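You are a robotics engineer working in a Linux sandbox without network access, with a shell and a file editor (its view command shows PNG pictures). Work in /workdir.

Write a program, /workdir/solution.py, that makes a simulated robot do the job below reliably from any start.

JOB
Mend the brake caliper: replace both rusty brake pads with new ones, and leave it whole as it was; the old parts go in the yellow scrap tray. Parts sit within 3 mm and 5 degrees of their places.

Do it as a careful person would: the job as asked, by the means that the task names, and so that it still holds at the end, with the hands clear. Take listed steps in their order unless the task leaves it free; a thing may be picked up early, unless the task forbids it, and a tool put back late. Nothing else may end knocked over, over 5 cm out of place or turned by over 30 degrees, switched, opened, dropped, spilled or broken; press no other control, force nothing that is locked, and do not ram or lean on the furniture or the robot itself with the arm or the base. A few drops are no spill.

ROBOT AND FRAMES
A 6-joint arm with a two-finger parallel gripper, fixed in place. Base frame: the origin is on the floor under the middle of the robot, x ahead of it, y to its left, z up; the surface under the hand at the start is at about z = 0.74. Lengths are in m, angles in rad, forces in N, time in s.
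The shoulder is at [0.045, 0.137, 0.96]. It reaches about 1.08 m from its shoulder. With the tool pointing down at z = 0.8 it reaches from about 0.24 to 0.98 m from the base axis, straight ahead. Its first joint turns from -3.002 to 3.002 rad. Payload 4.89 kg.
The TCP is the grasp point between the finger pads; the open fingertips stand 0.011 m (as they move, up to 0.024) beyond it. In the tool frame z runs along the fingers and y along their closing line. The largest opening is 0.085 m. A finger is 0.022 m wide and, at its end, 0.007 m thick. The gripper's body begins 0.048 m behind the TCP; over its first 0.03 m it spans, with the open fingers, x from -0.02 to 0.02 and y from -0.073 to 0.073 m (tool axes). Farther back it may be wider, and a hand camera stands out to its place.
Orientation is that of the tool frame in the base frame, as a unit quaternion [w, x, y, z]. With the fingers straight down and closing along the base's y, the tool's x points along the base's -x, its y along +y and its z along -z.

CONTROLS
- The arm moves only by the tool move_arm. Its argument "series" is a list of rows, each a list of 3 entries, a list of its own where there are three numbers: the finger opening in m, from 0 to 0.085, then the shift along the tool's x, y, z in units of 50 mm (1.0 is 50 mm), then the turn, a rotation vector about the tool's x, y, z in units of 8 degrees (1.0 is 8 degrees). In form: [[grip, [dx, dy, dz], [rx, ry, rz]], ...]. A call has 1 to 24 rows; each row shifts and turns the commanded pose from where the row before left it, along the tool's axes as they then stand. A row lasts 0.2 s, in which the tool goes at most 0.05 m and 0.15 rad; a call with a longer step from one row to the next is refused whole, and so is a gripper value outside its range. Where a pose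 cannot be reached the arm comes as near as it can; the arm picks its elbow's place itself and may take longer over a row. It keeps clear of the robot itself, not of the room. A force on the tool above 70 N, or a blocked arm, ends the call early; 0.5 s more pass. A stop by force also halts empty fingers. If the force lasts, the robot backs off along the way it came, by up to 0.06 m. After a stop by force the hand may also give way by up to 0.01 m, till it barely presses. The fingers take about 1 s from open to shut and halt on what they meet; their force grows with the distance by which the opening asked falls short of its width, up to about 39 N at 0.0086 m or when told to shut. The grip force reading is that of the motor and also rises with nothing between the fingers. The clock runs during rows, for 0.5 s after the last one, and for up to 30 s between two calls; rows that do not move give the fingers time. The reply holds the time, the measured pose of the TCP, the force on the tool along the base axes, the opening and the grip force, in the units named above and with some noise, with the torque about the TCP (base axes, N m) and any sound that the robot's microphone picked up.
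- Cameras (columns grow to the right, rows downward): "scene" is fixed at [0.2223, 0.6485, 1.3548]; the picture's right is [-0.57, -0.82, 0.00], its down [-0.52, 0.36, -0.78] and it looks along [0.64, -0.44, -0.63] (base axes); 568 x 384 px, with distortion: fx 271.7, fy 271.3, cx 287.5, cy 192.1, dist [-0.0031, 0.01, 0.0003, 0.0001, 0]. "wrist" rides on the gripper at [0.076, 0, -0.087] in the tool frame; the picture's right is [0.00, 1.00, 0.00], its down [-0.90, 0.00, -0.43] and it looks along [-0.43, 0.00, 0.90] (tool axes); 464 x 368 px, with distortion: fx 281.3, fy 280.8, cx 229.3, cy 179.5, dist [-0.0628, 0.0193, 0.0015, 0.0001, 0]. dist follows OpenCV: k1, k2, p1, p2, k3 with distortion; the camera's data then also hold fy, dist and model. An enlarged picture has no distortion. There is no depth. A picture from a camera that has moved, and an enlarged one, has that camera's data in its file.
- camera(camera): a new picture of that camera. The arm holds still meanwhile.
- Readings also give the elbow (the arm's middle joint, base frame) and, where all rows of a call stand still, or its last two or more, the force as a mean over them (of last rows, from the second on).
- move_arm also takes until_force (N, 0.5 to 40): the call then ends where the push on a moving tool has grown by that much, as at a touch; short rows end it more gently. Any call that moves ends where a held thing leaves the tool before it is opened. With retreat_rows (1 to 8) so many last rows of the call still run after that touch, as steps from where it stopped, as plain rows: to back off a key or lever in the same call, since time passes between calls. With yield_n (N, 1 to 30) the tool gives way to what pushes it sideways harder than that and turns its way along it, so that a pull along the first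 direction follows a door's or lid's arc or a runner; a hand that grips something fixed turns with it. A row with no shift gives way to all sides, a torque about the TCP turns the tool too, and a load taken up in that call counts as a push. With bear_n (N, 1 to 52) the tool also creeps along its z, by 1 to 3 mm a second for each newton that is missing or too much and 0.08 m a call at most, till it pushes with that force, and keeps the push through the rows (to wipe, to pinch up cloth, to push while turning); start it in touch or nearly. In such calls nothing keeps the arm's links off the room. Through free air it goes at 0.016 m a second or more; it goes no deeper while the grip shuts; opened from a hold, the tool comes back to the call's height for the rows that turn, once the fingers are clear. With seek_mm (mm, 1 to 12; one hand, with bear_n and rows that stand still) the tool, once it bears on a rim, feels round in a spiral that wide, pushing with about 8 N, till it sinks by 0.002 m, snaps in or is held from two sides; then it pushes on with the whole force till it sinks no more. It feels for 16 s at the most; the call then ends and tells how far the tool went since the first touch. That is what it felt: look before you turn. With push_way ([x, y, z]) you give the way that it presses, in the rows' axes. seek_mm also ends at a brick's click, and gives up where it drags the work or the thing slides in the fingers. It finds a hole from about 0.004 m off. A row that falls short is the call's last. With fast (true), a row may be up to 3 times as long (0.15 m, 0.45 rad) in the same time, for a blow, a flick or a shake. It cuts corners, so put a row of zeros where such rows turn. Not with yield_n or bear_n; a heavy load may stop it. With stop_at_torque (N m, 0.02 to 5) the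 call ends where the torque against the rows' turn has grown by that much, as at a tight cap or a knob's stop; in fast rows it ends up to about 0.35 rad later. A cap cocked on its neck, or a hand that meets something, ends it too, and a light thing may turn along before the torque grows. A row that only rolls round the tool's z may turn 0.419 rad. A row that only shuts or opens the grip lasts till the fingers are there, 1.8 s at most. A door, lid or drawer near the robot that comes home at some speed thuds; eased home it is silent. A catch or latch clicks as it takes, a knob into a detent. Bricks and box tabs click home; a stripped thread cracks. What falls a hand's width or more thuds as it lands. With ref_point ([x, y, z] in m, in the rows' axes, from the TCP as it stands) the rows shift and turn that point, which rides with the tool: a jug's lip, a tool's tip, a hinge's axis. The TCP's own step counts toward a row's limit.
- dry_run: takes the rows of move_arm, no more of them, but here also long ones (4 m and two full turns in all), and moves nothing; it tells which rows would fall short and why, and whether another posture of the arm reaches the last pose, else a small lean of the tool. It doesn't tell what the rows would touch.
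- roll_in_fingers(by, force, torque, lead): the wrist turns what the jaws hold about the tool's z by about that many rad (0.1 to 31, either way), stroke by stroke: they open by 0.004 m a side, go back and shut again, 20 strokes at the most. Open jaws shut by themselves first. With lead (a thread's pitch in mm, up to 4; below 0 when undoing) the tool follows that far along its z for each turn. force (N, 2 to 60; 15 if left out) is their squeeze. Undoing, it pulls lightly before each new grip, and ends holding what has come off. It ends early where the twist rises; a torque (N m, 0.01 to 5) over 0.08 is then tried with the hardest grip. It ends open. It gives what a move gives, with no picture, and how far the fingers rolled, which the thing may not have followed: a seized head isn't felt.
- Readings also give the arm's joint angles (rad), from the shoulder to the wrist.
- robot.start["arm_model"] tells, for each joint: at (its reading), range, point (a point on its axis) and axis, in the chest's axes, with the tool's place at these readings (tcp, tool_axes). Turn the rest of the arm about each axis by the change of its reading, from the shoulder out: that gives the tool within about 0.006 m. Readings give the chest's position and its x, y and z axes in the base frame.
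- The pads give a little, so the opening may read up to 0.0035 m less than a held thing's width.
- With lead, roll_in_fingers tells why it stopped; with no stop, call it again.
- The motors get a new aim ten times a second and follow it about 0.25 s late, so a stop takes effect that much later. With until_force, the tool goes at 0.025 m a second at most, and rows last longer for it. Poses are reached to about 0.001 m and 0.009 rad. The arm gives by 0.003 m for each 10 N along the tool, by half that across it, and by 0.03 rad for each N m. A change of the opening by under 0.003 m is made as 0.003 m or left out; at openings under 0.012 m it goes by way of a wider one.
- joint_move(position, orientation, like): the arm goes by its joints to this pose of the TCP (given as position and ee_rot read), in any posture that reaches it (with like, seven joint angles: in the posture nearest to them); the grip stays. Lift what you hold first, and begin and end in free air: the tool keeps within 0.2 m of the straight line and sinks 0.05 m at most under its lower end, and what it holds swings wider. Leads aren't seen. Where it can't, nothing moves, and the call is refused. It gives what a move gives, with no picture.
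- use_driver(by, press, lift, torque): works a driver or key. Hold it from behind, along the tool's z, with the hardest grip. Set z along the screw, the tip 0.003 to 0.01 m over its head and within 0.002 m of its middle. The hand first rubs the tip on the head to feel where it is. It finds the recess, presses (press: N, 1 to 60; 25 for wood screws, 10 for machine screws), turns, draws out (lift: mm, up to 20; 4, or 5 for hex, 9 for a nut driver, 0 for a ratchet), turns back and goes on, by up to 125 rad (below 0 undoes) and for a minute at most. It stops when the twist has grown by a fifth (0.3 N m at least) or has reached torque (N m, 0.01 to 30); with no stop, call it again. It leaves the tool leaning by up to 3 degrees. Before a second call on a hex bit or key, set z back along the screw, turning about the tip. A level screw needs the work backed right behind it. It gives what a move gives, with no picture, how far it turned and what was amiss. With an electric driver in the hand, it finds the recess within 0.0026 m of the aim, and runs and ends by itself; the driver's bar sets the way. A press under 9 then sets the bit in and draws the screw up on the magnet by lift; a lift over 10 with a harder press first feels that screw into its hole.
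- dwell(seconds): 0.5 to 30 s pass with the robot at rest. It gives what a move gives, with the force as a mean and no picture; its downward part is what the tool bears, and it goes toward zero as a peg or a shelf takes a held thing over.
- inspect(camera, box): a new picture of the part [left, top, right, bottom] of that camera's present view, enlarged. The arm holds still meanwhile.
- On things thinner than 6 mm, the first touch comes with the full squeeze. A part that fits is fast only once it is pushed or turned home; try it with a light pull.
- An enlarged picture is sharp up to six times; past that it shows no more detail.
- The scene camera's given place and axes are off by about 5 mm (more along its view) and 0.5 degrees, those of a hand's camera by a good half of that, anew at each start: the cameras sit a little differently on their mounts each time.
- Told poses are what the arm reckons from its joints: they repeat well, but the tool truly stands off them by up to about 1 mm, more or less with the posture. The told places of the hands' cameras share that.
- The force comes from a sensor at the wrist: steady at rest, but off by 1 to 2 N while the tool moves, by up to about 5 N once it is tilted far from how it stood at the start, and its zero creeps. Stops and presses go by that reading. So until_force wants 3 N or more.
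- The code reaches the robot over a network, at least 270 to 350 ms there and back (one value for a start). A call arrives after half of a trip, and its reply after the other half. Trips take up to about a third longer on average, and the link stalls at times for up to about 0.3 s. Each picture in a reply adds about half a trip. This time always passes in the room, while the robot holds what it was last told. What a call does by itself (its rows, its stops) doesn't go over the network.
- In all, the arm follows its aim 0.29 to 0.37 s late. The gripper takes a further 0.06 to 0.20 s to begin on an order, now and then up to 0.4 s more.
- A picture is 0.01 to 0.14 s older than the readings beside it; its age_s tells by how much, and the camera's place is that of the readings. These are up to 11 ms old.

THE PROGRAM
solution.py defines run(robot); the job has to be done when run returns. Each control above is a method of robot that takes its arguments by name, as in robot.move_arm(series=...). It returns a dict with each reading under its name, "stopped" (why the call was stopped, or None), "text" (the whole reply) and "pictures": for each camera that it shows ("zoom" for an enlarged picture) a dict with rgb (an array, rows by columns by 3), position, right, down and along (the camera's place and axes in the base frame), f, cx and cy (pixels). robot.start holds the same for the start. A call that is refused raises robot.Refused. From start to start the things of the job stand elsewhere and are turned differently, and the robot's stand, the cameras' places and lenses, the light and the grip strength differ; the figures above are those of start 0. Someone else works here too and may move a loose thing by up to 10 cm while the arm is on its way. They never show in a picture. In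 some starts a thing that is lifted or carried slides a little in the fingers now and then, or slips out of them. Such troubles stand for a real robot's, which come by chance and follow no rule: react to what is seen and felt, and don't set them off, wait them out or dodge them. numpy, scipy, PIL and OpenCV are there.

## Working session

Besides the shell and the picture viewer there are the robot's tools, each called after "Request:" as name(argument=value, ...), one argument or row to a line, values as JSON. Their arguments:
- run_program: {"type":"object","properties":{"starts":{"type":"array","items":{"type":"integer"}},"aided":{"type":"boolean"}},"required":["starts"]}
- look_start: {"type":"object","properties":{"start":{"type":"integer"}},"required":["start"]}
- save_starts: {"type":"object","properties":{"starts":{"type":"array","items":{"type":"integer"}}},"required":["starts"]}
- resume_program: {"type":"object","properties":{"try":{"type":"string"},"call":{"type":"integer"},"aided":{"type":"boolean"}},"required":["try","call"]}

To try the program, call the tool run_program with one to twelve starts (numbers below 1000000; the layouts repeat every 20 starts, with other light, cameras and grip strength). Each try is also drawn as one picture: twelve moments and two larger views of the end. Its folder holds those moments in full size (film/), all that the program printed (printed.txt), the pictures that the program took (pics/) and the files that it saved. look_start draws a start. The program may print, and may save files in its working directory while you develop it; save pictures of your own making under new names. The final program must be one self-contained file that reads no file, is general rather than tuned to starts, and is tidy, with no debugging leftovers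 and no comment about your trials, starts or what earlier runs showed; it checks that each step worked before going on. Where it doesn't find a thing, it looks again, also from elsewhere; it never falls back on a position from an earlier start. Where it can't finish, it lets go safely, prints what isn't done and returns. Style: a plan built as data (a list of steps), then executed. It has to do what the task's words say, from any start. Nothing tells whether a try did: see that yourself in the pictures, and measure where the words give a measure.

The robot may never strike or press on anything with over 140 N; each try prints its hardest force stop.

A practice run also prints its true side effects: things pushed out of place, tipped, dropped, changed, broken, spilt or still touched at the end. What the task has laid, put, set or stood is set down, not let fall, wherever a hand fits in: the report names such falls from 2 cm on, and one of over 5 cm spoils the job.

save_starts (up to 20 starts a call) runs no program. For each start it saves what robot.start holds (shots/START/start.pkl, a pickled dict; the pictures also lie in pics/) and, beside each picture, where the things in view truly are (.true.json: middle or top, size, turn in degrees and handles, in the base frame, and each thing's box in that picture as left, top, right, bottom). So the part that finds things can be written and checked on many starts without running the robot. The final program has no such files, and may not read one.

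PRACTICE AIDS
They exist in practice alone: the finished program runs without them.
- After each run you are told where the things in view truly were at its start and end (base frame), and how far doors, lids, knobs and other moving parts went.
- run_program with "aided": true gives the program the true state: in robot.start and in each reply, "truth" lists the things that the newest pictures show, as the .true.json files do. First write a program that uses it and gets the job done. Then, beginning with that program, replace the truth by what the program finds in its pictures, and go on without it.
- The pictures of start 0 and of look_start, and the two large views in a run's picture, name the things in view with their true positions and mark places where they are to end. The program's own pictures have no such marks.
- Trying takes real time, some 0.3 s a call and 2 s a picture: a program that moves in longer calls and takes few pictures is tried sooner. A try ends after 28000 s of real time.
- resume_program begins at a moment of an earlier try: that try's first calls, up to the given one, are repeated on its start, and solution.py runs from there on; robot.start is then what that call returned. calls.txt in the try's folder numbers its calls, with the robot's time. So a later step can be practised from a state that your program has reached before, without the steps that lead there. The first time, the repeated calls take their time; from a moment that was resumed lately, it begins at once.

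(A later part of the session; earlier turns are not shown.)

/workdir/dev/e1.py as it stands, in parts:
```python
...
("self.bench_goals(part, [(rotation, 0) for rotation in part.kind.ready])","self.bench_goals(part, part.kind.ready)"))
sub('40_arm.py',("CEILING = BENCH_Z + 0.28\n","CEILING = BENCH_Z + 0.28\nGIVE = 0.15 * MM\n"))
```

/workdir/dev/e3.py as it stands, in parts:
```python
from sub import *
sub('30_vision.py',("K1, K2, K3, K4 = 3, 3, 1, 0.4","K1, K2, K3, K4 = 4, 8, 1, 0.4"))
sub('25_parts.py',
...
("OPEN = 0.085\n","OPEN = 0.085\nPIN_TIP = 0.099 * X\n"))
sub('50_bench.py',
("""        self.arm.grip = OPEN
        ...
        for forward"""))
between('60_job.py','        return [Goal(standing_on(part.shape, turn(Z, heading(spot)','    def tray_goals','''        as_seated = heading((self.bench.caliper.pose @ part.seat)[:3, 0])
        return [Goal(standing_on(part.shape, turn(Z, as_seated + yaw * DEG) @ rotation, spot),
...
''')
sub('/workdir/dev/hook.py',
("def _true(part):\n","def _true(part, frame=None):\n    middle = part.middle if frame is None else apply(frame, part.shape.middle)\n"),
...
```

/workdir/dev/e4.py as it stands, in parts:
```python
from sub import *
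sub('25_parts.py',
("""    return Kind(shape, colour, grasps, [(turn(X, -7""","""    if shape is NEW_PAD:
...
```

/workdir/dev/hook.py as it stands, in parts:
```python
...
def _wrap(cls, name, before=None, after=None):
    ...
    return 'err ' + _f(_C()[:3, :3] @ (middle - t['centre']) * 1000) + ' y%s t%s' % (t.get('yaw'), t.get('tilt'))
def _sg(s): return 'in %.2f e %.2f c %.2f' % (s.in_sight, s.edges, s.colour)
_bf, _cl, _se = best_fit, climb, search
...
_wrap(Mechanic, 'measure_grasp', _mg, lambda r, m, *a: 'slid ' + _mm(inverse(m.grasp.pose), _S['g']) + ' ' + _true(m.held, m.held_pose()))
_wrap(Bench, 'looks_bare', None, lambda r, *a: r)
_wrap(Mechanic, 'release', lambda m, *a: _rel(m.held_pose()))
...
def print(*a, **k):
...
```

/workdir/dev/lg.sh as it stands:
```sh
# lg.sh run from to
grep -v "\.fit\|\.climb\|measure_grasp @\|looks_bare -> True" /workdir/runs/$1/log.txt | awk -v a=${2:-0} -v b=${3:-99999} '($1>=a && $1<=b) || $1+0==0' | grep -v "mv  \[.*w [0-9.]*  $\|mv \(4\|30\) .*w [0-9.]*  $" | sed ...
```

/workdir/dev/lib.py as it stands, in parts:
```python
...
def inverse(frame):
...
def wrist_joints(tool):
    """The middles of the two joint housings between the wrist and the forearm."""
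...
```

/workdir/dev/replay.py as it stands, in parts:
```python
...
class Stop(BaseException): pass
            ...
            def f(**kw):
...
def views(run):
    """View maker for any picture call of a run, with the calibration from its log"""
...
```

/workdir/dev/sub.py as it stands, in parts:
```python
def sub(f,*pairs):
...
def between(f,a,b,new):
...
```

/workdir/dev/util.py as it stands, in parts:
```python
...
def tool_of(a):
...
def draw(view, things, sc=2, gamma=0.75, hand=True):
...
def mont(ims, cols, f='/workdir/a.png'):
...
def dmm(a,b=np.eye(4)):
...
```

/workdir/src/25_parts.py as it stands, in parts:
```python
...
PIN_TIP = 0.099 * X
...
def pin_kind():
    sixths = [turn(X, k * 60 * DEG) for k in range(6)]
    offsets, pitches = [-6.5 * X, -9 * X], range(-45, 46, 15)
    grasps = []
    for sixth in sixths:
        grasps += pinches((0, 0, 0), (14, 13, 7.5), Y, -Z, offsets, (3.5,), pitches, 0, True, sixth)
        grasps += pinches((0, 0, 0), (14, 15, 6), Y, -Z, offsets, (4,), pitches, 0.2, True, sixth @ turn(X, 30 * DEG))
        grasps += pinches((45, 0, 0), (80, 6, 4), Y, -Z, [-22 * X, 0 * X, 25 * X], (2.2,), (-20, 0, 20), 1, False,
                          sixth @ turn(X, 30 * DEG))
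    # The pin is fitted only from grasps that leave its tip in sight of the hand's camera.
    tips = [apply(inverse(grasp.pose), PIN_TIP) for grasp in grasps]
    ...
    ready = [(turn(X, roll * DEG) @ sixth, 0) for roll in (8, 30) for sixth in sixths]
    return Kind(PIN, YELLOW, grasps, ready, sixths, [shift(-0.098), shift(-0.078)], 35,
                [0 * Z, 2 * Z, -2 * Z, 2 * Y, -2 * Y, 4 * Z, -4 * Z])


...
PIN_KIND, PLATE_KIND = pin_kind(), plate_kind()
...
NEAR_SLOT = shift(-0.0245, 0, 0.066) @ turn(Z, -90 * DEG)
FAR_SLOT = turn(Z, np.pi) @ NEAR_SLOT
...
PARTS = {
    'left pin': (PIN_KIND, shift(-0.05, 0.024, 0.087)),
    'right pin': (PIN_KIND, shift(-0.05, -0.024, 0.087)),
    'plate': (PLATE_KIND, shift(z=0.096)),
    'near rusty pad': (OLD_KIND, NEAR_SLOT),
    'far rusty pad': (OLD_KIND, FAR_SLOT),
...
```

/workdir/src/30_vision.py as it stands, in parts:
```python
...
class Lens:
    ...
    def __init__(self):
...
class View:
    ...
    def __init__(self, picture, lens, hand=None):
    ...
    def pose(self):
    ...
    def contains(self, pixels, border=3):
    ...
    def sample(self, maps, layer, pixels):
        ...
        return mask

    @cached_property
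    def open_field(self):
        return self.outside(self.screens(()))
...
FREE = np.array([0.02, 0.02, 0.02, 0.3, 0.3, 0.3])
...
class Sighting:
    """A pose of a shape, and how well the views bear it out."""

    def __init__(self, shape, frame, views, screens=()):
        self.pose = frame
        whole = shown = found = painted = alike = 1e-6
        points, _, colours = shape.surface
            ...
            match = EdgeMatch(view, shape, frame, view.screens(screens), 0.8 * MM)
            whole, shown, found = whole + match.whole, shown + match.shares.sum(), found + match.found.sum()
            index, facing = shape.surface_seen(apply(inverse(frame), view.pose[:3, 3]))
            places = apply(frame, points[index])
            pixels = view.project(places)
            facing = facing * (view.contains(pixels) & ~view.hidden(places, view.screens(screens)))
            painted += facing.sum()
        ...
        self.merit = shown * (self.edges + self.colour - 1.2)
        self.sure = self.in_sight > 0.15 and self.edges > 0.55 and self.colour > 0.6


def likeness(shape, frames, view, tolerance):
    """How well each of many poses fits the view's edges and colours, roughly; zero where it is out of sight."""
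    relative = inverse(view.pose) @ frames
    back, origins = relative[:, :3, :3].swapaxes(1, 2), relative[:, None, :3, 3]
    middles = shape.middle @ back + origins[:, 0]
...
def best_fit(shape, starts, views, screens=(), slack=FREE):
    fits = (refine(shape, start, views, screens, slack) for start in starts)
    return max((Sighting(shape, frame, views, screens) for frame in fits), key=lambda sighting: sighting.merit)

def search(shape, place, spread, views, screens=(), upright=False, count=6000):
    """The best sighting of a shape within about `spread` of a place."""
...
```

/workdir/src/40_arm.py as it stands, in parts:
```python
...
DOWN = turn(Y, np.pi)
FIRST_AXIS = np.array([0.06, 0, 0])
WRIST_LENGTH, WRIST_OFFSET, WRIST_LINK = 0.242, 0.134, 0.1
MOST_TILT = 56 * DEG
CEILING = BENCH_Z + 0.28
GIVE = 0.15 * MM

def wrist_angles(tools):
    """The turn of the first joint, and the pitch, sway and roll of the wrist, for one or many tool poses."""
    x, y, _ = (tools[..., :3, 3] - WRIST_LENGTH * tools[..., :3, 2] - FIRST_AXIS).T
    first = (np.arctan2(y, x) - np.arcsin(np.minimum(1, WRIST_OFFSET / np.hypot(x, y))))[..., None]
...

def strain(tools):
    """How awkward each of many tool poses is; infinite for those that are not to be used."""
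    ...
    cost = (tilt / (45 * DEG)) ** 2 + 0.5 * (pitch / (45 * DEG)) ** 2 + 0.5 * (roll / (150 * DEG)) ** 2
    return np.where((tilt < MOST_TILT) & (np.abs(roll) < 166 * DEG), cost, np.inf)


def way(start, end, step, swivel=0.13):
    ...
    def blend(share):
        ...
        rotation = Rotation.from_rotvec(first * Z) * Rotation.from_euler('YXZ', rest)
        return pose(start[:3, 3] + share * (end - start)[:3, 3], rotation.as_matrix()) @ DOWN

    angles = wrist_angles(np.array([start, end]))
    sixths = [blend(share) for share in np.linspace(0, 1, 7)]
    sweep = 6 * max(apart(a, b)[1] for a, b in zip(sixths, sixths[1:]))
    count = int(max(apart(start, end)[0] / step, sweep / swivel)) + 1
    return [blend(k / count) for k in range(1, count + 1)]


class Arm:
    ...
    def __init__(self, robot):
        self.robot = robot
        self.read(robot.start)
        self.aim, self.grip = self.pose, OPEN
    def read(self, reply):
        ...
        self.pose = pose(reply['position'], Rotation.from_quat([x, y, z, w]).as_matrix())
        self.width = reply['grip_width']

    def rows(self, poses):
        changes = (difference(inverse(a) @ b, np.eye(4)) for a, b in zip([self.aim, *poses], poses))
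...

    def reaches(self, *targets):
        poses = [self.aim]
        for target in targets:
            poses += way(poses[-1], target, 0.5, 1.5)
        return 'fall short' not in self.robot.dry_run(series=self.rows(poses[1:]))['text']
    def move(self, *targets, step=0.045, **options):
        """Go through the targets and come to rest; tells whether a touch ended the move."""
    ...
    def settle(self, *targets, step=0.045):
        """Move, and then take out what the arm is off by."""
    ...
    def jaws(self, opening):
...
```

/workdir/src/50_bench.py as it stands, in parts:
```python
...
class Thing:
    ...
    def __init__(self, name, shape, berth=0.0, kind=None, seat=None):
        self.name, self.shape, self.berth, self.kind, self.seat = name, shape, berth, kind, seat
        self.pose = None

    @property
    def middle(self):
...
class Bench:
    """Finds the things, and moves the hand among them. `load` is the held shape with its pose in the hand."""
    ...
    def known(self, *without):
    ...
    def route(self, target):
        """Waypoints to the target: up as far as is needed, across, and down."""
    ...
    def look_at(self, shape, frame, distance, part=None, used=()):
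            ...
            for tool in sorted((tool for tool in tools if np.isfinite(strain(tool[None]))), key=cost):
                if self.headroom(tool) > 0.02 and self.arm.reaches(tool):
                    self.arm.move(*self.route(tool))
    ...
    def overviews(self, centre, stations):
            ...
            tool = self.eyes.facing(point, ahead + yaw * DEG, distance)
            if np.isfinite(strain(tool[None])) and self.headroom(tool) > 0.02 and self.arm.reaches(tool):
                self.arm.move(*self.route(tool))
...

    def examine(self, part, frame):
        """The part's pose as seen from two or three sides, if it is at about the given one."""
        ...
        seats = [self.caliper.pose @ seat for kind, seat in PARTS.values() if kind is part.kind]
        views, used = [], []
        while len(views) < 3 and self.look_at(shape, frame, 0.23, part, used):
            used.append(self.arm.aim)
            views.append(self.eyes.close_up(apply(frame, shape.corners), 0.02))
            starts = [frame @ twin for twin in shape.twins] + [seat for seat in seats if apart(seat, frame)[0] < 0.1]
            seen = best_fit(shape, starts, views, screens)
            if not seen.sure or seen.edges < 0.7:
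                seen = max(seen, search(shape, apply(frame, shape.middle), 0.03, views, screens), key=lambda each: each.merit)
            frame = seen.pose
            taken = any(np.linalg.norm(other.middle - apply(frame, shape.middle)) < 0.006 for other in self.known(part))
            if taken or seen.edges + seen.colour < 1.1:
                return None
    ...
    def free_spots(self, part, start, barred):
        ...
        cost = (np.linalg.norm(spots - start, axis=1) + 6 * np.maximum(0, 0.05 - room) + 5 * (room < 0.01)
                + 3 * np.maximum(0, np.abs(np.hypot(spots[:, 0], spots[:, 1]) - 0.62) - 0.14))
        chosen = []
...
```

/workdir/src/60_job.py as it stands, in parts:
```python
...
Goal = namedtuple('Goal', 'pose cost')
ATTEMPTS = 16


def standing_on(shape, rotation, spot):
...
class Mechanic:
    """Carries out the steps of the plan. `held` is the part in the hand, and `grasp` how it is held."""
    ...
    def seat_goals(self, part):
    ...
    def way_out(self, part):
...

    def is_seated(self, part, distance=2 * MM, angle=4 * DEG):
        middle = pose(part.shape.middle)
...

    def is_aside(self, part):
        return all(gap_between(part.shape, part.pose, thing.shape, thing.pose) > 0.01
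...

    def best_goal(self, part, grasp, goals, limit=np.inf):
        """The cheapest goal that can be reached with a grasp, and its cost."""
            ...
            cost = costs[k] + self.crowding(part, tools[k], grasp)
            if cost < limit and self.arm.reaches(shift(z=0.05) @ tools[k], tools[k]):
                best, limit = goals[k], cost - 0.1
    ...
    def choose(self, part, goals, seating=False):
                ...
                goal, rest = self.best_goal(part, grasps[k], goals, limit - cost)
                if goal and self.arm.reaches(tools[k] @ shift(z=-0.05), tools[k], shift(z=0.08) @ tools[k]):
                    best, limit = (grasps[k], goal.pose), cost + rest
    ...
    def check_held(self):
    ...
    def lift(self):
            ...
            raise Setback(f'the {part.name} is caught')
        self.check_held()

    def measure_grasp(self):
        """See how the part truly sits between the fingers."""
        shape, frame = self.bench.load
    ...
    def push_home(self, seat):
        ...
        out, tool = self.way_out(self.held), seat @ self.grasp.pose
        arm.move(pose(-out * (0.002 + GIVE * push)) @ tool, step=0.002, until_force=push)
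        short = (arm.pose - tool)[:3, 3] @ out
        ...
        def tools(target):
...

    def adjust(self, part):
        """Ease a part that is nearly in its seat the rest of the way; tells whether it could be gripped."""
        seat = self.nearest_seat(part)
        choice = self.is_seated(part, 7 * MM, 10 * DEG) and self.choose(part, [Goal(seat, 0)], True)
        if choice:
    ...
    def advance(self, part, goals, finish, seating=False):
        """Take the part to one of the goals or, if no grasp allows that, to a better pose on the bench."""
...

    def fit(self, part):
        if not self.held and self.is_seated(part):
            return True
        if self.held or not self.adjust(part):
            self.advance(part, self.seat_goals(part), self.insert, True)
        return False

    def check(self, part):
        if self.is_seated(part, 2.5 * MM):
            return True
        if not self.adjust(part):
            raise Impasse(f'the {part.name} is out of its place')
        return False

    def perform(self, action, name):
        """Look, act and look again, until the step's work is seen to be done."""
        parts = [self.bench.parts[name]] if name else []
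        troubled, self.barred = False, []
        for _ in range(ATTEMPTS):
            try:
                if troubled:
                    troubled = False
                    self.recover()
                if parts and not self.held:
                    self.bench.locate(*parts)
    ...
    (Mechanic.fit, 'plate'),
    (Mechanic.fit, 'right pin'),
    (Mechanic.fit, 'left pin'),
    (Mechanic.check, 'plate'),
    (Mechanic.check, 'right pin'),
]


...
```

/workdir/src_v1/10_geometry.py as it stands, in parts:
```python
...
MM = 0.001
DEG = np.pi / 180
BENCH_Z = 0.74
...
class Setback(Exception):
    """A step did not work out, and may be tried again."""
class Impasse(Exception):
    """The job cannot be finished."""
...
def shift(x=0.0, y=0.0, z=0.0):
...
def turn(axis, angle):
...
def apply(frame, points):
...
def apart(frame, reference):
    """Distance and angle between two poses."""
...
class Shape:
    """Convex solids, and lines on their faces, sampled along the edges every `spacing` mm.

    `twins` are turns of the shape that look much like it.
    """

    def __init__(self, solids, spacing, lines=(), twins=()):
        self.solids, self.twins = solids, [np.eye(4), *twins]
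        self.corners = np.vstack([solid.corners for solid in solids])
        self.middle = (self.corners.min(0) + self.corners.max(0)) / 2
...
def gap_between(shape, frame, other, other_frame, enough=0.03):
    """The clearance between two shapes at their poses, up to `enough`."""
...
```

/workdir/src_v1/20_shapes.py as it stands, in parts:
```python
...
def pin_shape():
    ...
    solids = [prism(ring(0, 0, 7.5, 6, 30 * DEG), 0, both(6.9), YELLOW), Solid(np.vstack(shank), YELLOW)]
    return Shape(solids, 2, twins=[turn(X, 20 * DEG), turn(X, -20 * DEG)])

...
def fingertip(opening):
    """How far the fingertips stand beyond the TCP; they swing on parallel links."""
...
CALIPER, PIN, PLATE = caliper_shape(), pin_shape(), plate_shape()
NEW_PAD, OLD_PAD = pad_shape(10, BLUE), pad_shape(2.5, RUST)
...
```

View /workdir/a.png

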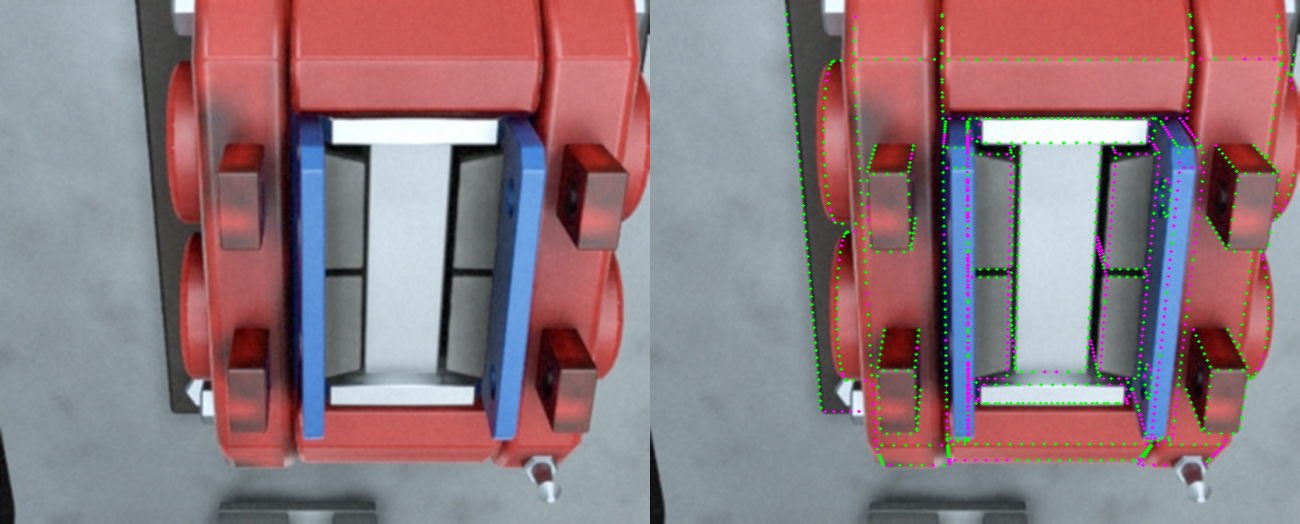

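```bash
cd /workdir/dev && export OMP_NUM_THREADS=1 && sh lg.sh 009_start5 100 420 | grep -v "search \[[45]\.. 2[45]" | cut -c1-150| head -64; cat > t1.py <<'E'
from replay import *
V,C,R=views('009_start12')
print(R[0][2]['arm_model'].keys() if isinstance(R[0][2]['arm_model'],dict) else 0)
print([j['range'] for j in R[0][2]['arm_model']['joints']])
e=[]
for r in R:
    if 'joint angles' in r[2] and r[0]=='move_arm':
        q=r[2]['joint angles'][3]; e.append(np.linalg.norm(wrist_joints(tool_of(r[2]))[1]-(0.06,0,.96))-np.sqrt(.425**2+.392**2+2*.425*.392*np.cos(q)))
print(np.min(e),np.max(e))
for i in (517,549,572,660,691): print(i,R[i][2]['wrist_torque'],R[i][2]['gripper_force'],dmm(inverse(C)@tool_of(R[i][2])),'then',dmm(inverse(C)@tool_of(R[i+1][2])),C[:3,:3].T@R[i+1][2]['contact_force'])
ims=[draw(V(i),[],sc=1.4) for i in (578,581,697,700)]
mont(ims,2)
E
python t1.py
```

```text
 101 203 mv 3 [-246.6 -123.2 27.8] F [1.1 -0.7 0.3] w 13.0 row 13
 101 203 release [-235.7 -121.2 6.0 8.0 -0.3 0.1]
 109 216 locate -> ('right pin', '[-237.0 -124.5 6.2 29.2 2.4 0.4]', 'err [-0.5 -0.7 -0.3] y-45.0 t88')
 109 216 perform =========== lay_aside plate (real 158 cpu 38)
 115 226 locate -> ('plate', '[-0.0 0.0 96.1 0.6 0.5 -0.1]', 'err [-0.2 -0.3 0.0] y-45.0 t0')
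 117 226 choose -> ('w12 o27 [0.0 0.0 29.5 0.0 180.0 0.0] c0.9', 'tilt 1 0', '[-170.0 140.0 14.3 -0.0 -0.0 0.0]')
 131 255 measure_grasp -> slid [-0.7 -0.5 0.5 0.0 -0.4 -0.0] err [-0.1 -0.3 -0.4] y-45.0 t1
 134 264 mv 3 [-170.7 138.7 44.6] F [1.0 -0.1 0.8] w 11.9 row 12
 134 264 release [-170.1 138.3 14.6 -0.0 -0.3 0.4]
 142 277 locate -> ('plate', '[-170.4 138.2 14.1 0.3 0.8 0.6]', 'err [-0.0 -1.2 0.2] y-45.0 t0')
 142 277 perform =========== scrap near rusty pad (real 196 cpu 41)
 149 289 .search [-19.3 -9.3 56.8 -74.9 66.0 62.1] in 0.47 e 0.72 c 0.80
 149 289 locate -> ('near rusty pad', '[-19.3 -9.3 56.8 -74.9 66.0 62.1]', 'err [1.9 -9.5 -9.2] y-45.0 t0')
 152 296 choose -> None
 152 296 choose -> None
 158 296 choose -> ('w60 o75 [-4.7 0.0 42.0 -61.5 -80.2 -80.2] c2.5', 'tilt 8 15', '[-169.3 -241.0 37.5 -26.8 87.0 26.8]')
 162 315 mv 4 [-16.9 -7.2 112.0] F [1.4 -0.4 1.7] w 74.9 row 9
 162 315 !!! scrap near rusty pad: the fingers met something on their way to the near rusty pad
 169 327 .search [-22.5 0.2 66.2 -125.3 125.0 -4.2] in 0.44 e 0.59 c 0.71
 172 333 .search [3.8 7.3 36.7 84.7 64.9 -41.6] in 0.24 e 0.77 c 0.84
 172 333 .search [-46.4 134.1 39.2 -8.2 -50.0 171.0] in 0.62 e 0.67 c 0.58
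 175 338 .search [-9.3 -5.8 60.9 31.0 -4.2 -84.5] in 0.39 e 0.73 c 0.94
 178 344 .search [-22.9 10.4 59.1 -70.3 67.5 67.7] in 0.45 e 0.62 c 0.74
 178 344 locate -> ('near rusty pad', '[-22.9 10.4 59.1 -70.3 67.5 67.7]', 'err [-1.7 10.1 -6.8] y-45.0 t0')
 181 352 choose -> None
 181 352 choose -> None
 189 352 choose -> ('w60 o75 [-9.0 0.0 41.7 -52.4 -90.7 -90.7] c2.8', 'tilt 28 30', '[-170.2 281.2 37.5 123.6 7.8 -123.5]')
 195 375 mv 4 [-9.8 10.8 105.0] F [3.0 0.4 2.0] w 74.9 row 11
 195 375 !!! scrap near rusty pad: the fingers met something on their way to the near rusty pad
 205 392 .search [16.4 -1.1 31.1 55.3 -97.6 90.9] in 0.00 e 1.00 c 1.00
 205 392 .search [-22.9 134.5 37.6 -41.7 40.2 -163.3] in 0.63 e 0.77 c 0.67
 208 397 .search [-37.9 143.2 58.1 -126.4 9.9 -117.6] in 0.63 e 0.87 c 0.40
 211 403 .search [-43.9 90.2 38.2 -3.6 -87.5 3.6] in 0.63 e 0.44 c 0.49
 218 417 .search [-25.7 -5.9 59.1 69.2 72.1 -69.8] in 0.47 e 0.70 c 0.82
 218 417 locate -> ('near rusty pad', '[-25.7 -5.9 59.1 69.2 72.1 -69.8]', 'err [-2.0 -6.1 -6.8] y-45.0 t0')
 221 425 choose -> None
 221 425 choose -> None
 223 425 choose -> ('w60 o75 [-9.0 0.0 41.7 52.4 -90.7 90.7] c2.8', 'tilt 32 30', '[-171.2 -239.5 37.5 87.6 55.3 -87.5]')
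 229 449 mv 4 [-9.7 -7.7 103.5] F [3.1 0.7 2.7] w 74.9 row 11
 229 449 !!! scrap near rusty pad: the fingers met something on their way to the near rusty pad
 237 464 .search [-17.9 -4.1 47.8 -73.8 64.9 62.9] in 0.45 e 0.73 c 0.84
 237 464 locate -> ('near rusty pad', '[-17.9 -4.1 47.8 -73.8 64.9 62.9]', 'err [3.2 -4.4 -18.2] y-45.0 t0')
 240 472 choose -> None
 240 472 choose -> None
 240 472 choose -> None
 240 472 !!! scrap near rusty pad: there is no room to handle the near rusty pad
 243 492 .search [-19.0 -17.4 58.1 55.2 44.1 -74.3] in 0.54 e 0.78 c 0.98
 246 498 .search [-19.4 -8.3 58.8 73.9 64.6 -62.4] in 0.45 e 0.64 c 0.66
 246 498 locate -> ('near rusty pad', '[-19.4 -8.3 58.8 73.9 64.6 -62.4]', 'err [4.2 -8.6 -6.8] y-45.0 t0')
 249 506 choose -> None
 249 506 choose -> None
 253 506 choose -> ('w60 o75 [-4.7 0.0 42.0 61.5 -80.2 80.2] c2.5', 'tilt 7 15', '[-169.2 -239.1 37.5 -102.9 39.4 102.8]')
 259 530 mv 4 [-17.2 -9.9 108.4] F [2.0 -1.0 2.1] w 74.9 row 12
 259 530 !!! scrap near rusty pad: the fingers met something on their way to the near rusty pad
 266 541 locate -> ('near rusty pad', '[-9.0 -12.9 52.8 77.7 54.4 -54.3]', 'err [14.6 -13.1 -12.6] y-45.0 t0')
 269 546 choose -> None
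 269 546 choose -> None
 269 546 choose -> None
 269 546 !!! scrap near rusty pad: there is no room to handle the near rusty pad
 278 574 .search [7.9 -3.1 33.6 88.4 60.8 -37.5] in 0.24 e 0.80 c 0.97
 278 574 .search [-29.6 131.5 39.8 -124.2 27.6 -84.9] in 0.59 e 0.62 c 0.66
 281 579 .search [-11.9 4.5 66.1 102.3 -117.8 61.3] in 0.50 e 0.74 c 0.69
 284 586 .search [-13.4 4.9 69.9 114.9 115.1 22.0] in 0.41 e 0.57 c 0.91
 284 586 locate -> ('near rusty pad', '[-13.4 4.9 69.9 114.9 115.1 22.0]', 'err [10.2 4.7 4.6] y-45.0 t0')
dict_keys(['at', 'range', 'point', 'axis', 'slides', 'tcp', 'tool_axes'])Traceback (most recent call last):
  File "/workdir/dev/t1.py", line 4, in <module>
    print([j['range'] for j in R[0][2]['arm_model']['joints']])
                               ~~~~~~~~~~~~~~~~~~~~^^^^^^^^^^
KeyError: 'joints'
```

View /workdir/a.png

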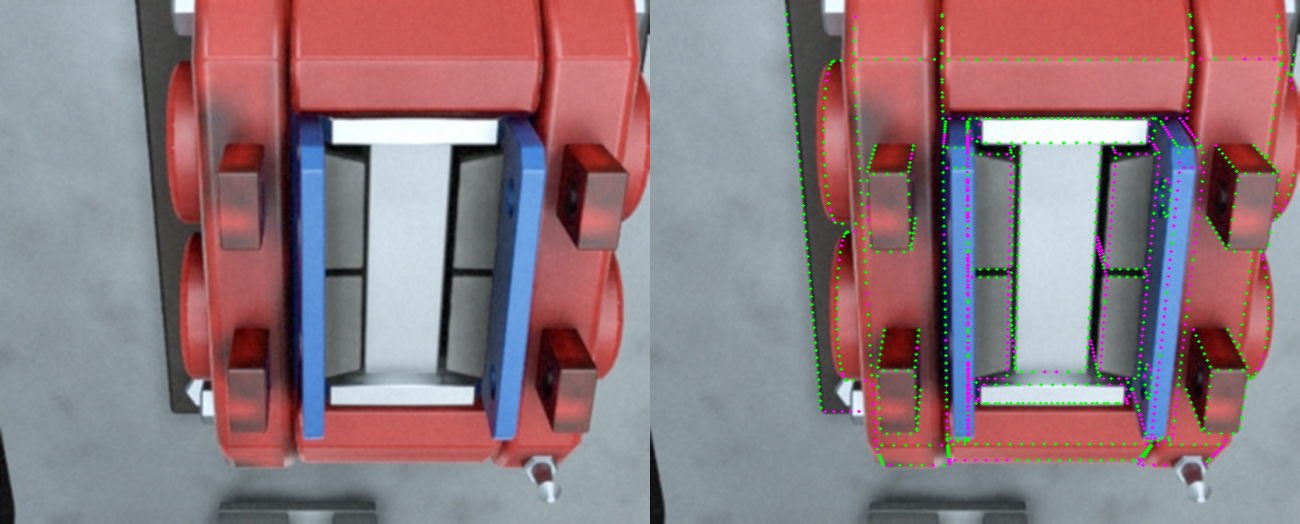

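```bash
cd /workdir/dev && export OMP_NUM_THREADS=1 && sed -i "s/^print(\[j\['range'\].*/print(R[0][2]['arm_model']['range'])/" t1.py && sed -i 's/sc=1.4/sc=1.1/; s/^mont(ims,2)/V,C,R=views("009_start5"); ims+=[draw(V(i),[(OLD_PAD,C@NEAR_SLOT),(CALIPER,C)],sc=1.1) for i in range(143,150) if R[i][0]=="inspect"]; mont(ims,3)/' t1.py && python t1.py; awk '$1>=143 && $1<=149' ../runs/009_start5/log.txt | cut -c1-140
```

```text
dict_keys(['at', 'range', 'point', 'axis', 'slides', 'tcp', 'tool_axes'])
[[-2.96706, 2.96706], [-1.65806, 1.95477], [0.0, 0.0], [0.03491, 2.86234], [-1.15192, 4.76475], [-2.96706, 2.96706], [-3.05433, 3.05433]]
-0.0009379742457698015 0.0008627499094544522
517 [0.27, 0.21, -0.2] 30.0 [-63.05 -13.26 105.    -5.76 160.32 -42.35] then [-63.33 -13.26 105.2   -5.89 159.62 -41.89] [ 3.82 -2.26 -0.8 ]
549 [0.19, 0.31, -0.12] 29.6 [-61.48 -24.43 104.7   -0.05 164.92   0.78] then [-61.62 -24.43 104.6   -0.3  164.18   0.85] [-4.31  0.06  0.8 ]
572 [0.22, 0.09, 0.09] 29.8 [-61.9  -24.29 108.2    0.25 165.79  -0.1 ] then [-62.18 -24.29 108.     0.32 164.96   0.04] [-1.48 -0.5   0.5 ]
660 [0.18, 0.12, -0.11] 29.4 [-62.57  35.1  108.4   -6.01 160.94 -39.81] then [-62.71  35.1  108.3   -6.08 160.16 -39.75] [1.41 0.57 8.1 ]
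691 [0.05, 0.06, -0.06] 29.7 [-61.91  24.   104.3   -0.14 164.54  -0.08] then [-62.06  24.   104.2   -0.14 163.97   0.09] [-0.56 -3.4   1.3 ]
 145   281    .fit [-22.4 4.8 59.6 -125.1 124.0 2.3] in 0.46 e 0.77 c 0.72
 148   289    mv  [-29.1 26.9 181.6] F [0.7 -0.6 0.4] w 85.0  
 149   289    .fit [24.1 -0.3 65.0 0.9 1.3 90.1] in 0.48 e 0.64 c 0.75
 149   289    .search [-19.3 -9.3 56.8 -74.9 66.0 62.1] in 0.47 e 0.72 c 0.80
 149   289   locate -> ('near rusty pad', '[-19.3 -9.3 56.8 -74.9 66.0 62.1]', 'err [1.9 -9.5 -9.2] y-45.0 t0')
```

View /workdir/a.png

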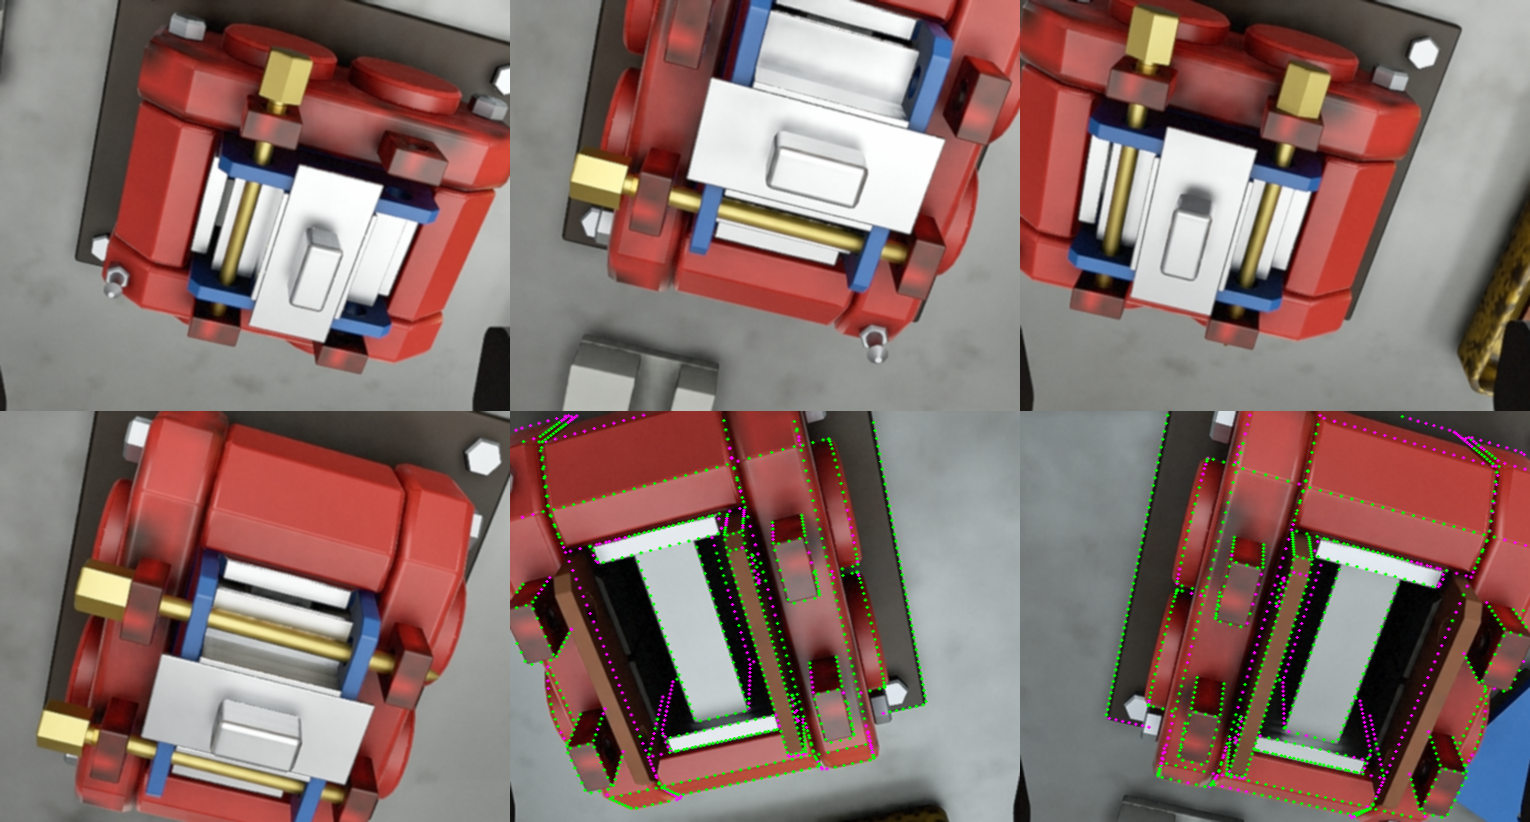

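```bash
cd /workdir/dev && export OMP_NUM_THREADS=1 && cat > e5.py <<'E'
from sub import *
sub('10_geometry.py',
("""    `twins` are turns of the shape that look much like it.
""","""    `twins` are moves of the shape that leave it looking much the same. It may seem to lie
    up to `sinks` mm deep in other shapes, since those are modelled without their holes.
"""),
("""lines=(), twins=()):
        self.solids, self.twins = solids, [np.eye(4), *twins]
""","""lines=(), twins=(), sinks=2):
        self.solids, self.twins, self.sinks = solids, [np.eye(4), *twins], sinks * MM
"""))
sub('20_shapes.py',
("    return Shape(solids, 2, twins=[turn(X, 20 * DEG), turn(X, -20 * DEG)])",
"""    twins = [shift(x * MM) @ turn(X, roll * DEG) for x in (0, -4, 4, -8) for roll in (0, 20, -20) if x or roll]
    return Shape(solids, 2, twins=twins, sinks=5)"""))
sub('30_vision.py',
("""    @cached_property
    def edge_distances(""","""    def lit(self, pixels):
        \"\"\"From 0 to 1, whether there is light enough around the pixels to make anything out.\"\"\"
        return np.clip(self.sample(self.brightness[None], 0, pixels) / 20 - 1, 0.1, 1)

    @cached_property
    def brightness(self):
        return cv2.dilate(self.image.max(2), np.ones((5, 5), np.uint8))

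    @cached_property
    def edge_distances("""),
("""            whole, shown, found = whole + match.whole, shown + match.shares.sum(), found + match.found.sum()
""","""            lit = view.lit(match.pixels)
            whole, shown, found = whole + match.whole, shown + match.shares @ lit, found + match.found @ lit
"""),
("facing = facing * (view.contains(pixels)","facing = facing * view.lit(pixels) * (view.contains(pixels)"),
("    def __init__(self, shape, frame, views, screens=()):\n        self.pose = frame\n","    def __init__(self, shape, frame, views, screens=(), loose=False):\n        self.pose = frame\n"),
('''"""A pose of a shape, and how well the views bear it out."""''','''"""A pose of a shape, and how well the views bear it out; a `loose` one must not lie inside others."""'''),
("""        self.sure = self.in_sight > 0.15 and self.edges > 0.55 and self.colour > 0.6
""","""        self.sure = self.in_sight > 0.15 and self.edges > 0.55 and self.colour > 0.6
        if loose:
            gaps = [gap_between(shape, frame, *screen, MM) for screen in screens]
            sunk = max(0, -min(apply(frame, shape.corners)[:, 2].min() - BENCH_Z + 2 * MM, 0, *gaps) - shape.sinks)
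            self.merit = min(self.merit, self.merit / (1 + sunk / (2 * MM)))
            self.sure &= sunk < 1.5 * MM
"""),
("Sighting(shape, frame, views, screens) for frame in fits)","Sighting(shape, frame, views, screens, slack is FREE) for frame in fits)"))

sub('40_arm.py',
("FIRST_AXIS = np.array([0.06, 0, 0])\n","SHOULDER = np.array([0.06, 0, 0.96])\n"),
("- FIRST_AXIS)","- SHOULDER)"),
("MOST_TILT = 56","NEAREST, FARTHEST = 0.165, 0.808\nMOST_TILT = 56"),
("GIVE = 0.15 * MM","GIVE = 0.33 * MM"),
('''def strain(tools):''','''def wrist_reach(tools):
    """How far ahead of the shoulder the forearm ends, and how far it could at that height."""
    x, y, z = (tools[..., :3, 3] - WRIST_LENGTH * tools[..., :3, 2] - SHOULDER).T
    first, pitch, _, _ = wrist_angles(tools).T
    ahead = x * np.cos(first) + y * np.sin(first) - WRIST_LINK * np.cos(pitch)
    return ahead, np.sqrt(FARTHEST ** 2 - (z + WRIST_LINK * np.sin(pitch)) ** 2)


def within_reach(tool):
    """The tool pose, moved toward the robot or away from it as far as the elbow needs."""
    ahead, most = wrist_reach(tool)
    if NEAREST <= ahead <= most:
        return tool
    return pose(apply(turn(Z, wrist_angles(tool)[0]), (np.clip(ahead, NEAREST, most) - ahead) * X)) @ tool


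def strain(tools):'''),
("""    return np.where((tilt < MOST_TILT) & (np.abs(roll) < 166 * DEG), cost, np.inf)
""","""    ahead, most = wrist_reach(tools)
    leeway = np.minimum(ahead - NEAREST, most - ahead)
    cost += 20 * np.maximum(0, 0.04 - leeway)
    return np.where((tilt < MOST_TILT) & (np.abs(roll) < 166 * DEG) & (leeway > 0), cost, np.inf)
"""),
("""        return pose(start[:3, 3] + share * (end - start)[:3, 3], rotation.as_matrix()) @ DOWN
""","""        return within_reach(pose(start[:3, 3] + share * (end - start)[:3, 3], rotation.as_matrix()) @ DOWN)
"""),
("""    sixths = [blend(share) for share in np.linspace(0, 1, 7)]
    sweep = 6 * max(apart(a, b)[1] for a, b in zip(sixths, sixths[1:]))
    count = int(max(apart(start, end)[0] / step, sweep / swivel)) + 1
    return [blend(k / count) for k in range(1, count + 1)]
""","""    count = int(max(apart(start, end)[0] / step, np.abs(angles[1] - angles[0])[3] / swivel / 2)) + 1
    while True:
        poses = [blend(k / count) for k in range(count + 1)]
        longest = np.max([np.divide(apart(a, b), (step, swivel)) for a, b in zip(poses, poses[1:])])
        if longest <= 1:
            return poses[1:]
        count = int(count * longest) + 1
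"""),
("""    def reaches(self, *targets):
""","""    def reaches(self, *targets):
        if not np.isfinite(strain(np.array(targets))).all():
            return False
"""),
("        self.robot = robot\n        self.read(","        self.robot, self.sounds = robot, ''\n        self.read("),
("        self.width = reply['grip_width']\n","        self.width = reply['grip_width']\n        self.sounds += str(reply.get('heard') or '')\n"))

sub('50_bench.py',
("        self.pose = None\n\n    @property","        self.pose, self.latched = None, False\n\n    @property"),
("            if np.isfinite(strain(tool[None])) and self.headroom","            if self.headroom"),
("""        views, used = [], []
""","""        seats = [seat for seat in seats if apart(seat, frame)[0] < 0.1 and not self.taken(part, seat)]
        views, used = [], []
"""),
("""            starts = [frame @ twin for twin in shape.twins] + [seat for seat in seats if apart(seat, frame)[0] < 0.1]
            seen = best_fit(shape, starts, views, screens)
""","""            seen = best_fit(shape, [frame @ twin for twin in shape.twins] + seats, views, screens)
"""),
("""            taken = any(np.linalg.norm(other.middle - apply(frame, shape.middle)) < 0.006 for other in self.known(part))
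            if taken or""","""            if self.taken(part, frame) or"""),
("    def examine(","""    def taken(self, part, frame):
        middle = apply(frame, part.shape.middle)
        return any(np.linalg.norm(other.middle - middle) < 0.006 for other in self.known(part))

    def examine("""),
("+ 3 * np.maximum(0, np.abs(np.hypot(spots[:, 0], spots[:, 1]) - 0.62) - 0.14))","+ 5 * np.maximum(0, np.abs(np.hypot(spots[:, 0], spots[:, 1]) - 0.64) - 0.13))"))

sub('25_parts.py',("[shift(-0.098), shift(-0.078)], 35","[shift(-0.098), shift(-0.052)], 30"))
sub('60_job.py',
("self.arm.reaches(shift(z=0.05) @ tools[k], tools[k]):","self.can_serve(tools[k]):"),
("self.arm.reaches(tools[k] @ shift(z=-0.05), tools[k], shift(z=0.08) @ tools[k]):","self.can_serve(tools[k]):"),
("    def best_goal(",'''    def can_serve(self, tool):
        """Whether the arm can come to a pose and leave it, both upward and along the fingers."""
        return self.arm.reaches(shift(z=0.06) @ tool, tool, tool @ shift(z=-0.045))

    def best_goal('''),
("@ tool, step=0.002, until_force=push)","@ tool, step=0.003 if push > 10 else 0.0015, until_force=push)"),
("""        arm.move(pose(-out * (0.002""","""        arm.sounds = ''
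        arm.move(pose(-out * (0.002"""),
("""        self.check_held()
        return short < 0.004
""","""        self.check_held()
        self.held.latched = 'snap' in arm.sounds
        return short < (ENGAGED if self.held.kind is PIN_KIND else 0.004)
"""),
("ATTEMPTS = 16\n","ATTEMPTS = 16\nENGAGED = 0.045\n"),
("self.is_seated(part, 7 * MM, 10 * DEG)","self.is_seated(part, 7 * MM, 35 * DEG)"),
("distance=2 * MM, angle","distance=2.8 * MM, angle"),
("    def is_aside(",'''    def proud(self, pin):
        """How far a pin stands out from its seat; infinite if it is not in its holes."""
        head, tip = apply(inverse(self.bench.caliper.pose @ pin.seat) @ pin.pose, [0 * X, PIN_TIP])
        return -head[0] if max(np.hypot(*head[1:]), np.hypot(*tip[1:])) < 0.004 and tip[0] > head[0] else np.inf

    def is_aside('''))
between('60_job.py','    def fit(self','    def perform','''    def fit(self, part):
        if not self.held and self.is_seated(part):
            return True
        self.advance(part, self.seat_goals(part), self.insert, True)
        return False

    def drive_home(self, pin):
        if self.held or self.proud(pin) > ENGAGED:
            goals = [Goal(self.bench.caliper.pose @ pin.seat @ turn(X, roll * DEG), 0) for roll in range(0, 360, 30)]
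            self.advance(pin, goals, self.insert, True)
        elif pin.latched and self.proud(pin) < 1.5 * MM:
            return True
        else:
            self.press(pin)
        return False

    def check(self, part):
        if self.is_seated(part, 2 * MM):
            return True
        if not self.adjust(part):
            raise Impasse(f'the {part.name} is out of its place')
        return False

''')
sub('60_job.py',("    def adjust(",'''    def press(self, pin):
        """Press on a pin's head with the side of the shut fingers till it goes no farther."""
        arm = self.arm
        home = self.bench.caliper.pose @ pin.seat @ shift(-0.018, 0, fingertip(0) - 0.005) @ DOWN
        out = self.way_out(pin)
        behind = pose(out * (self.proud(pin) + 0.008)) @ home
        arm.jaws(0)
        arm.settle(*self.bench.route(shift(z=0.03) @ behind))
        if arm.move(behind, step=0.005, until_force=4):
            raise Setback(f'the fingers met something behind the {pin.name}')
        arm.move(pose(-0.015 * out) @ home, step=0.003, until_force=38)
        pin.latched = (arm.pose - home)[:3, 3] @ out < 0.004
        arm.move(behind, shift(z=0.04) @ behind, step=0.008)

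    def adjust('''),
("(Mechanic.fit, 'right pin')","(Mechanic.drive_home, 'right pin')"),
("(Mechanic.fit, 'left pin')","(Mechanic.drive_home, 'left pin')"),
("    (Mechanic.check, 'right pin'),\n","    (Mechanic.check, 'right pin'),\n    (Mechanic.check, 'left pin'),\n"))
sub('/workdir/dev/hook.py',("def _sg(s): return 'in %.2f e %.2f c %.2f' % (s.in_sight, s.edges, s.colour)","def _sg(s): return 'in %.2f e %.2f c %.2f m %.0f %s' % (s.in_sight, s.edges, s.colour, s.merit, 'S' * int(s.sure))"),
("_wrap(Bench, 'looks_bare'","""_ex = Bench.examine
def _examine(b, part, frame):
    e = dict(name=part.name, frame=frame, first=_S['n'], poses={t.name: t.pose for t in b.known()}); _S['rec'][0][1].setdefault('examine', []).append(e)
    r = _ex(b, part, frame); e.update(last=_S['n'], result=r); return r
Bench.examine = _examine
_wrap(Mechanic, 'press', lambda m, p: '%.1f' % (m.proud(p) * 1000))
_wrap(Bench, 'looks_bare'"""))
E
python e5.py; cat > t2.py <<'E'
from replay import *
sg=lambda s,C:'%s in %.2f e %.2f c %.2f m %.0f %s'%(dmm(inverse(C)@s.pose).round(1),s.in_sight,s.edges,s.colour,s.merit,s.sure)
def case(run,ids,sh,fr,others):
    V,C,R=views(run); scr=[(CALIPER,C)]+[(s,C@f) for s,f in others]; vs=[]; f=C@fr
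    for i in ids:
        vs.append(V(i)); t=time.time(); s=best_fit(sh,[f@t for t in sh.twins]+[C@fr],vs,scr); print(i,'fit',sg(s,C),round(time.time()-t,1))
        q=search(sh,apply(f,sh.middle),.03,vs,scr); print('     search',sg(q,C)); f=s.pose
case('009_start0',(289,293),NEW_PAD,NEAR_SLOT,[(NEW_PAD,FAR_SLOT)])
case('009_start5',(145,149),OLD_PAD,NEAR_SLOT,[(OLD_PAD,FAR_SLOT)])
case('009_start12',(578,581),PIN,PARTS['right pin'][1],[(NEW_PAD,FAR_SLOT),(NEW_PAD,NEAR_SLOT),(PLATE,PARTS['plate'][1])])
E
python t2.py; grep -h "slid" ../runs/009_*/log.txt | cut -c1-5,28-120
```

```text
289 fit [-22.9   0.   65.3   0.8   0.5 -90. ] in 0.57 e 0.84 c 0.90 m 111 True 0.4
     search [-23.7  -1.4  63.2  -1.7   0.3 -90. ] in 0.58 e 0.93 c 0.96 m 54 True
293 fit [-23.7   0.1  65.9  -0.6   1.5 -90. ] in 0.54 e 0.87 c 0.77 m 147 True 0.8
     search [23.9  1.8 65.9  5.8 -8.1 93.5] in 0.32 e 0.74 c 0.91 m 55 False
145 fit [-23.7   2.1  62.9   0.9   0.6 -89.8] in 0.40 e 0.87 c 0.78 m 25 True 0.4
     search [-18.9  17.3  52.3 -45.1  35.   80.2] in 0.36 e 0.85 c 0.86 m 9 False
149 fit [-24.5  -0.5  65.3  -0.7  -0.2 -89.8] in 0.40 e 0.83 c 0.79 m 78 True 0.7
     search [ -19.7   -7.    59.7 -121.6  120.5   -2.1] in 0.47 e 0.81 c 0.76 m 22 False
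578 fit [-53.7 -23.8  87.1   2.4  -0.4  -0.6] in 0.58 e 0.92 c 0.84 m 49 True 0.9
     search [-51.5 -23.5  87.4   7.6  74.4   5.3] in 0.57 e 0.65 c 0.97 m 4 False
581 fit [-53.6 -24.   86.6  -1.   -0.6  -0.3] in 0.63 e 0.90 c 0.84 m 104 True 1.8
     search [-53.6 -24.   86.6 118.9  -0.6   0.3] in 0.63 e 0.90 c 0.85 m 106 True
  64 -> slid [-2.2 -0.3 0.4 0.6 -2.5 0.5] err [2.0 -0.6 0.9] y-90.0 t89
  97 -> slid [-1.9 -0.2 0.1 0.6 -2.3 -0.0] err [1.4 -0.9 1.1] y-90.0 t90
 130 -> slid [0.5 -0.1 1.0 0.0 -0.9 0.0] err [0.1 -0.4 -1.1] y-90.0 t0
 167 -> slid [2.5 0.1 -2.4 0.2 0.8 -0.2] err [0.1 -1.4 -2.7] y0.0 t45
 209 -> slid [0.3 -0.2 -0.2 -0.0 0.0 0.0] err [0.8 -0.9 -1.0] y180.0 t45
 243 -> slid [-0.9 -0.1 -0.1 -0.0 0.2 0.0] err [0.2 -0.7 -1.1] y90.0 t0
 278 -> slid [-1.3 0.1 0.9 -0.2 0.0 0.1] err [1.0 -2.3 -2.2] y-90.0 t0
 400 -> slid [-0.7 0.4 1.9 -0.2 -2.8 0.6] err [0.1 -0.5 -1.0] y101.0 t86
  62 -> slid [-1.3 0.2 1.7 -0.1 -0.4 0.1] err [1.8 -0.1 -1.8] y-135.0 t90
  95 -> slid [-1.8 0.1 1.2 -1.5 -0.6 0.2] err [0.3 0.0 -0.3] y-136.0 t90
 128 -> slid [0.1 0.2 -0.0 0.0 -0.6 0.1] err [0.0 0.3 -0.4] y-135.0 t0
 181 -> slid [-0.7 0.2 2.0 -0.1 -0.7 -0.0] err [-0.1 1.2 -0.6] y-45.0 t45
 222 -> slid [-1.0 0.1 1.7 -0.2 -0.6 0.1] err [0.4 1.0 -0.8] y135.0 t45
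 257 -> slid [-0.7 0.2 0.4 0.1 0.0 0.0] err [0.3 -0.1 -0.8] y45.0 t0
 313 -> slid [-0.4 -0.2 -0.1 0.0 0.4 0.2] err [0.1 0.1 -0.2] y-135.0 t7
 340 -> slid [-0.7 0.2 1.2 -0.3 -0.3 0.1] err [-0.1 0.1 -0.6] y-135.0 t0
 473 -> slid [-0.1 0.0 -0.0 0.1 -0.9 0.1] err [0.4 0.6 -0.7] y-135.0 t9
 510 -> slid [0.5 -0.1 0.2 0.8 -0.0 0.0] err [-0.2 0.1 1.0] y-135.0 t90
 543 -> slid [1.1 0.2 -0.6 0.6 1.3 0.3] err [0.7 0.7 0.0] y-136.0 t89
 603 -> slid [-0.9 0.1 0.6 2.7 -0.0 0.7] err [1.1 0.2 -0.3] y-136.0 t90
 629 -> slid [-0.7 0.0 1.2 -0.7 -0.2 0.0] err [1.1 -0.7 -0.8] y-135.0 t90
 653 -> slid [0.1 -0.1 1.0 2.4 -0.1 0.1] err [0.4 -0.2 0.4] y-136.0 t90
 686 -> slid [-0.1 -0.0 -1.0 0.1 1.1 0.0] err [0.8 -0.1 -0.2] y-135.0 t89
  62 -> slid [-1.4 -0.3 0.9 1.2 -1.7 0.1] err [0.5 -0.2 -0.1] y-45.0 t90
  98 -> slid [-1.8 -0.3 0.9 -1.7 -0.1 -0.2] err [1.1 -0.2 -0.9] y-45.0 t90
 131 -> slid [-0.7 -0.5 0.5 0.0 -0.4 -0.0] err [-0.1 -0.3 -0.4] y-45.0 t1
 348 -> slid [1.0 -0.6 0.2 0.4 -4.5 0.2] err [-1.0 -0.4 -0.5] y45.0 t45
 389 -> slid [-0.1 -0.3 0.6 0.1 -0.0 -0.3] err [0.3 -0.4 -1.0] y-135.0 t45
 426 -> slid [0.3 -0.2 0.9 -0.1 0.4 -0.1] err [-0.0 0.1 -0.7] y135.0 t0
 614 -> slid [0.1 -0.5 0.0 0.0 -0.4 0.3] err [-0.2 -0.1 -0.2] y-22.0 t89
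 643 -> slid [-0.1 -0.4 -0.0 -0.0 0.6 0.0] err [-0.2 -0.6 -0.1] y-45.0 t7
 668 -> slid [0.3 -0.4 0.2 -0.1 0.7 -0.1] err [-0.2 -0.4 -0.1] y-45.0 t0
```

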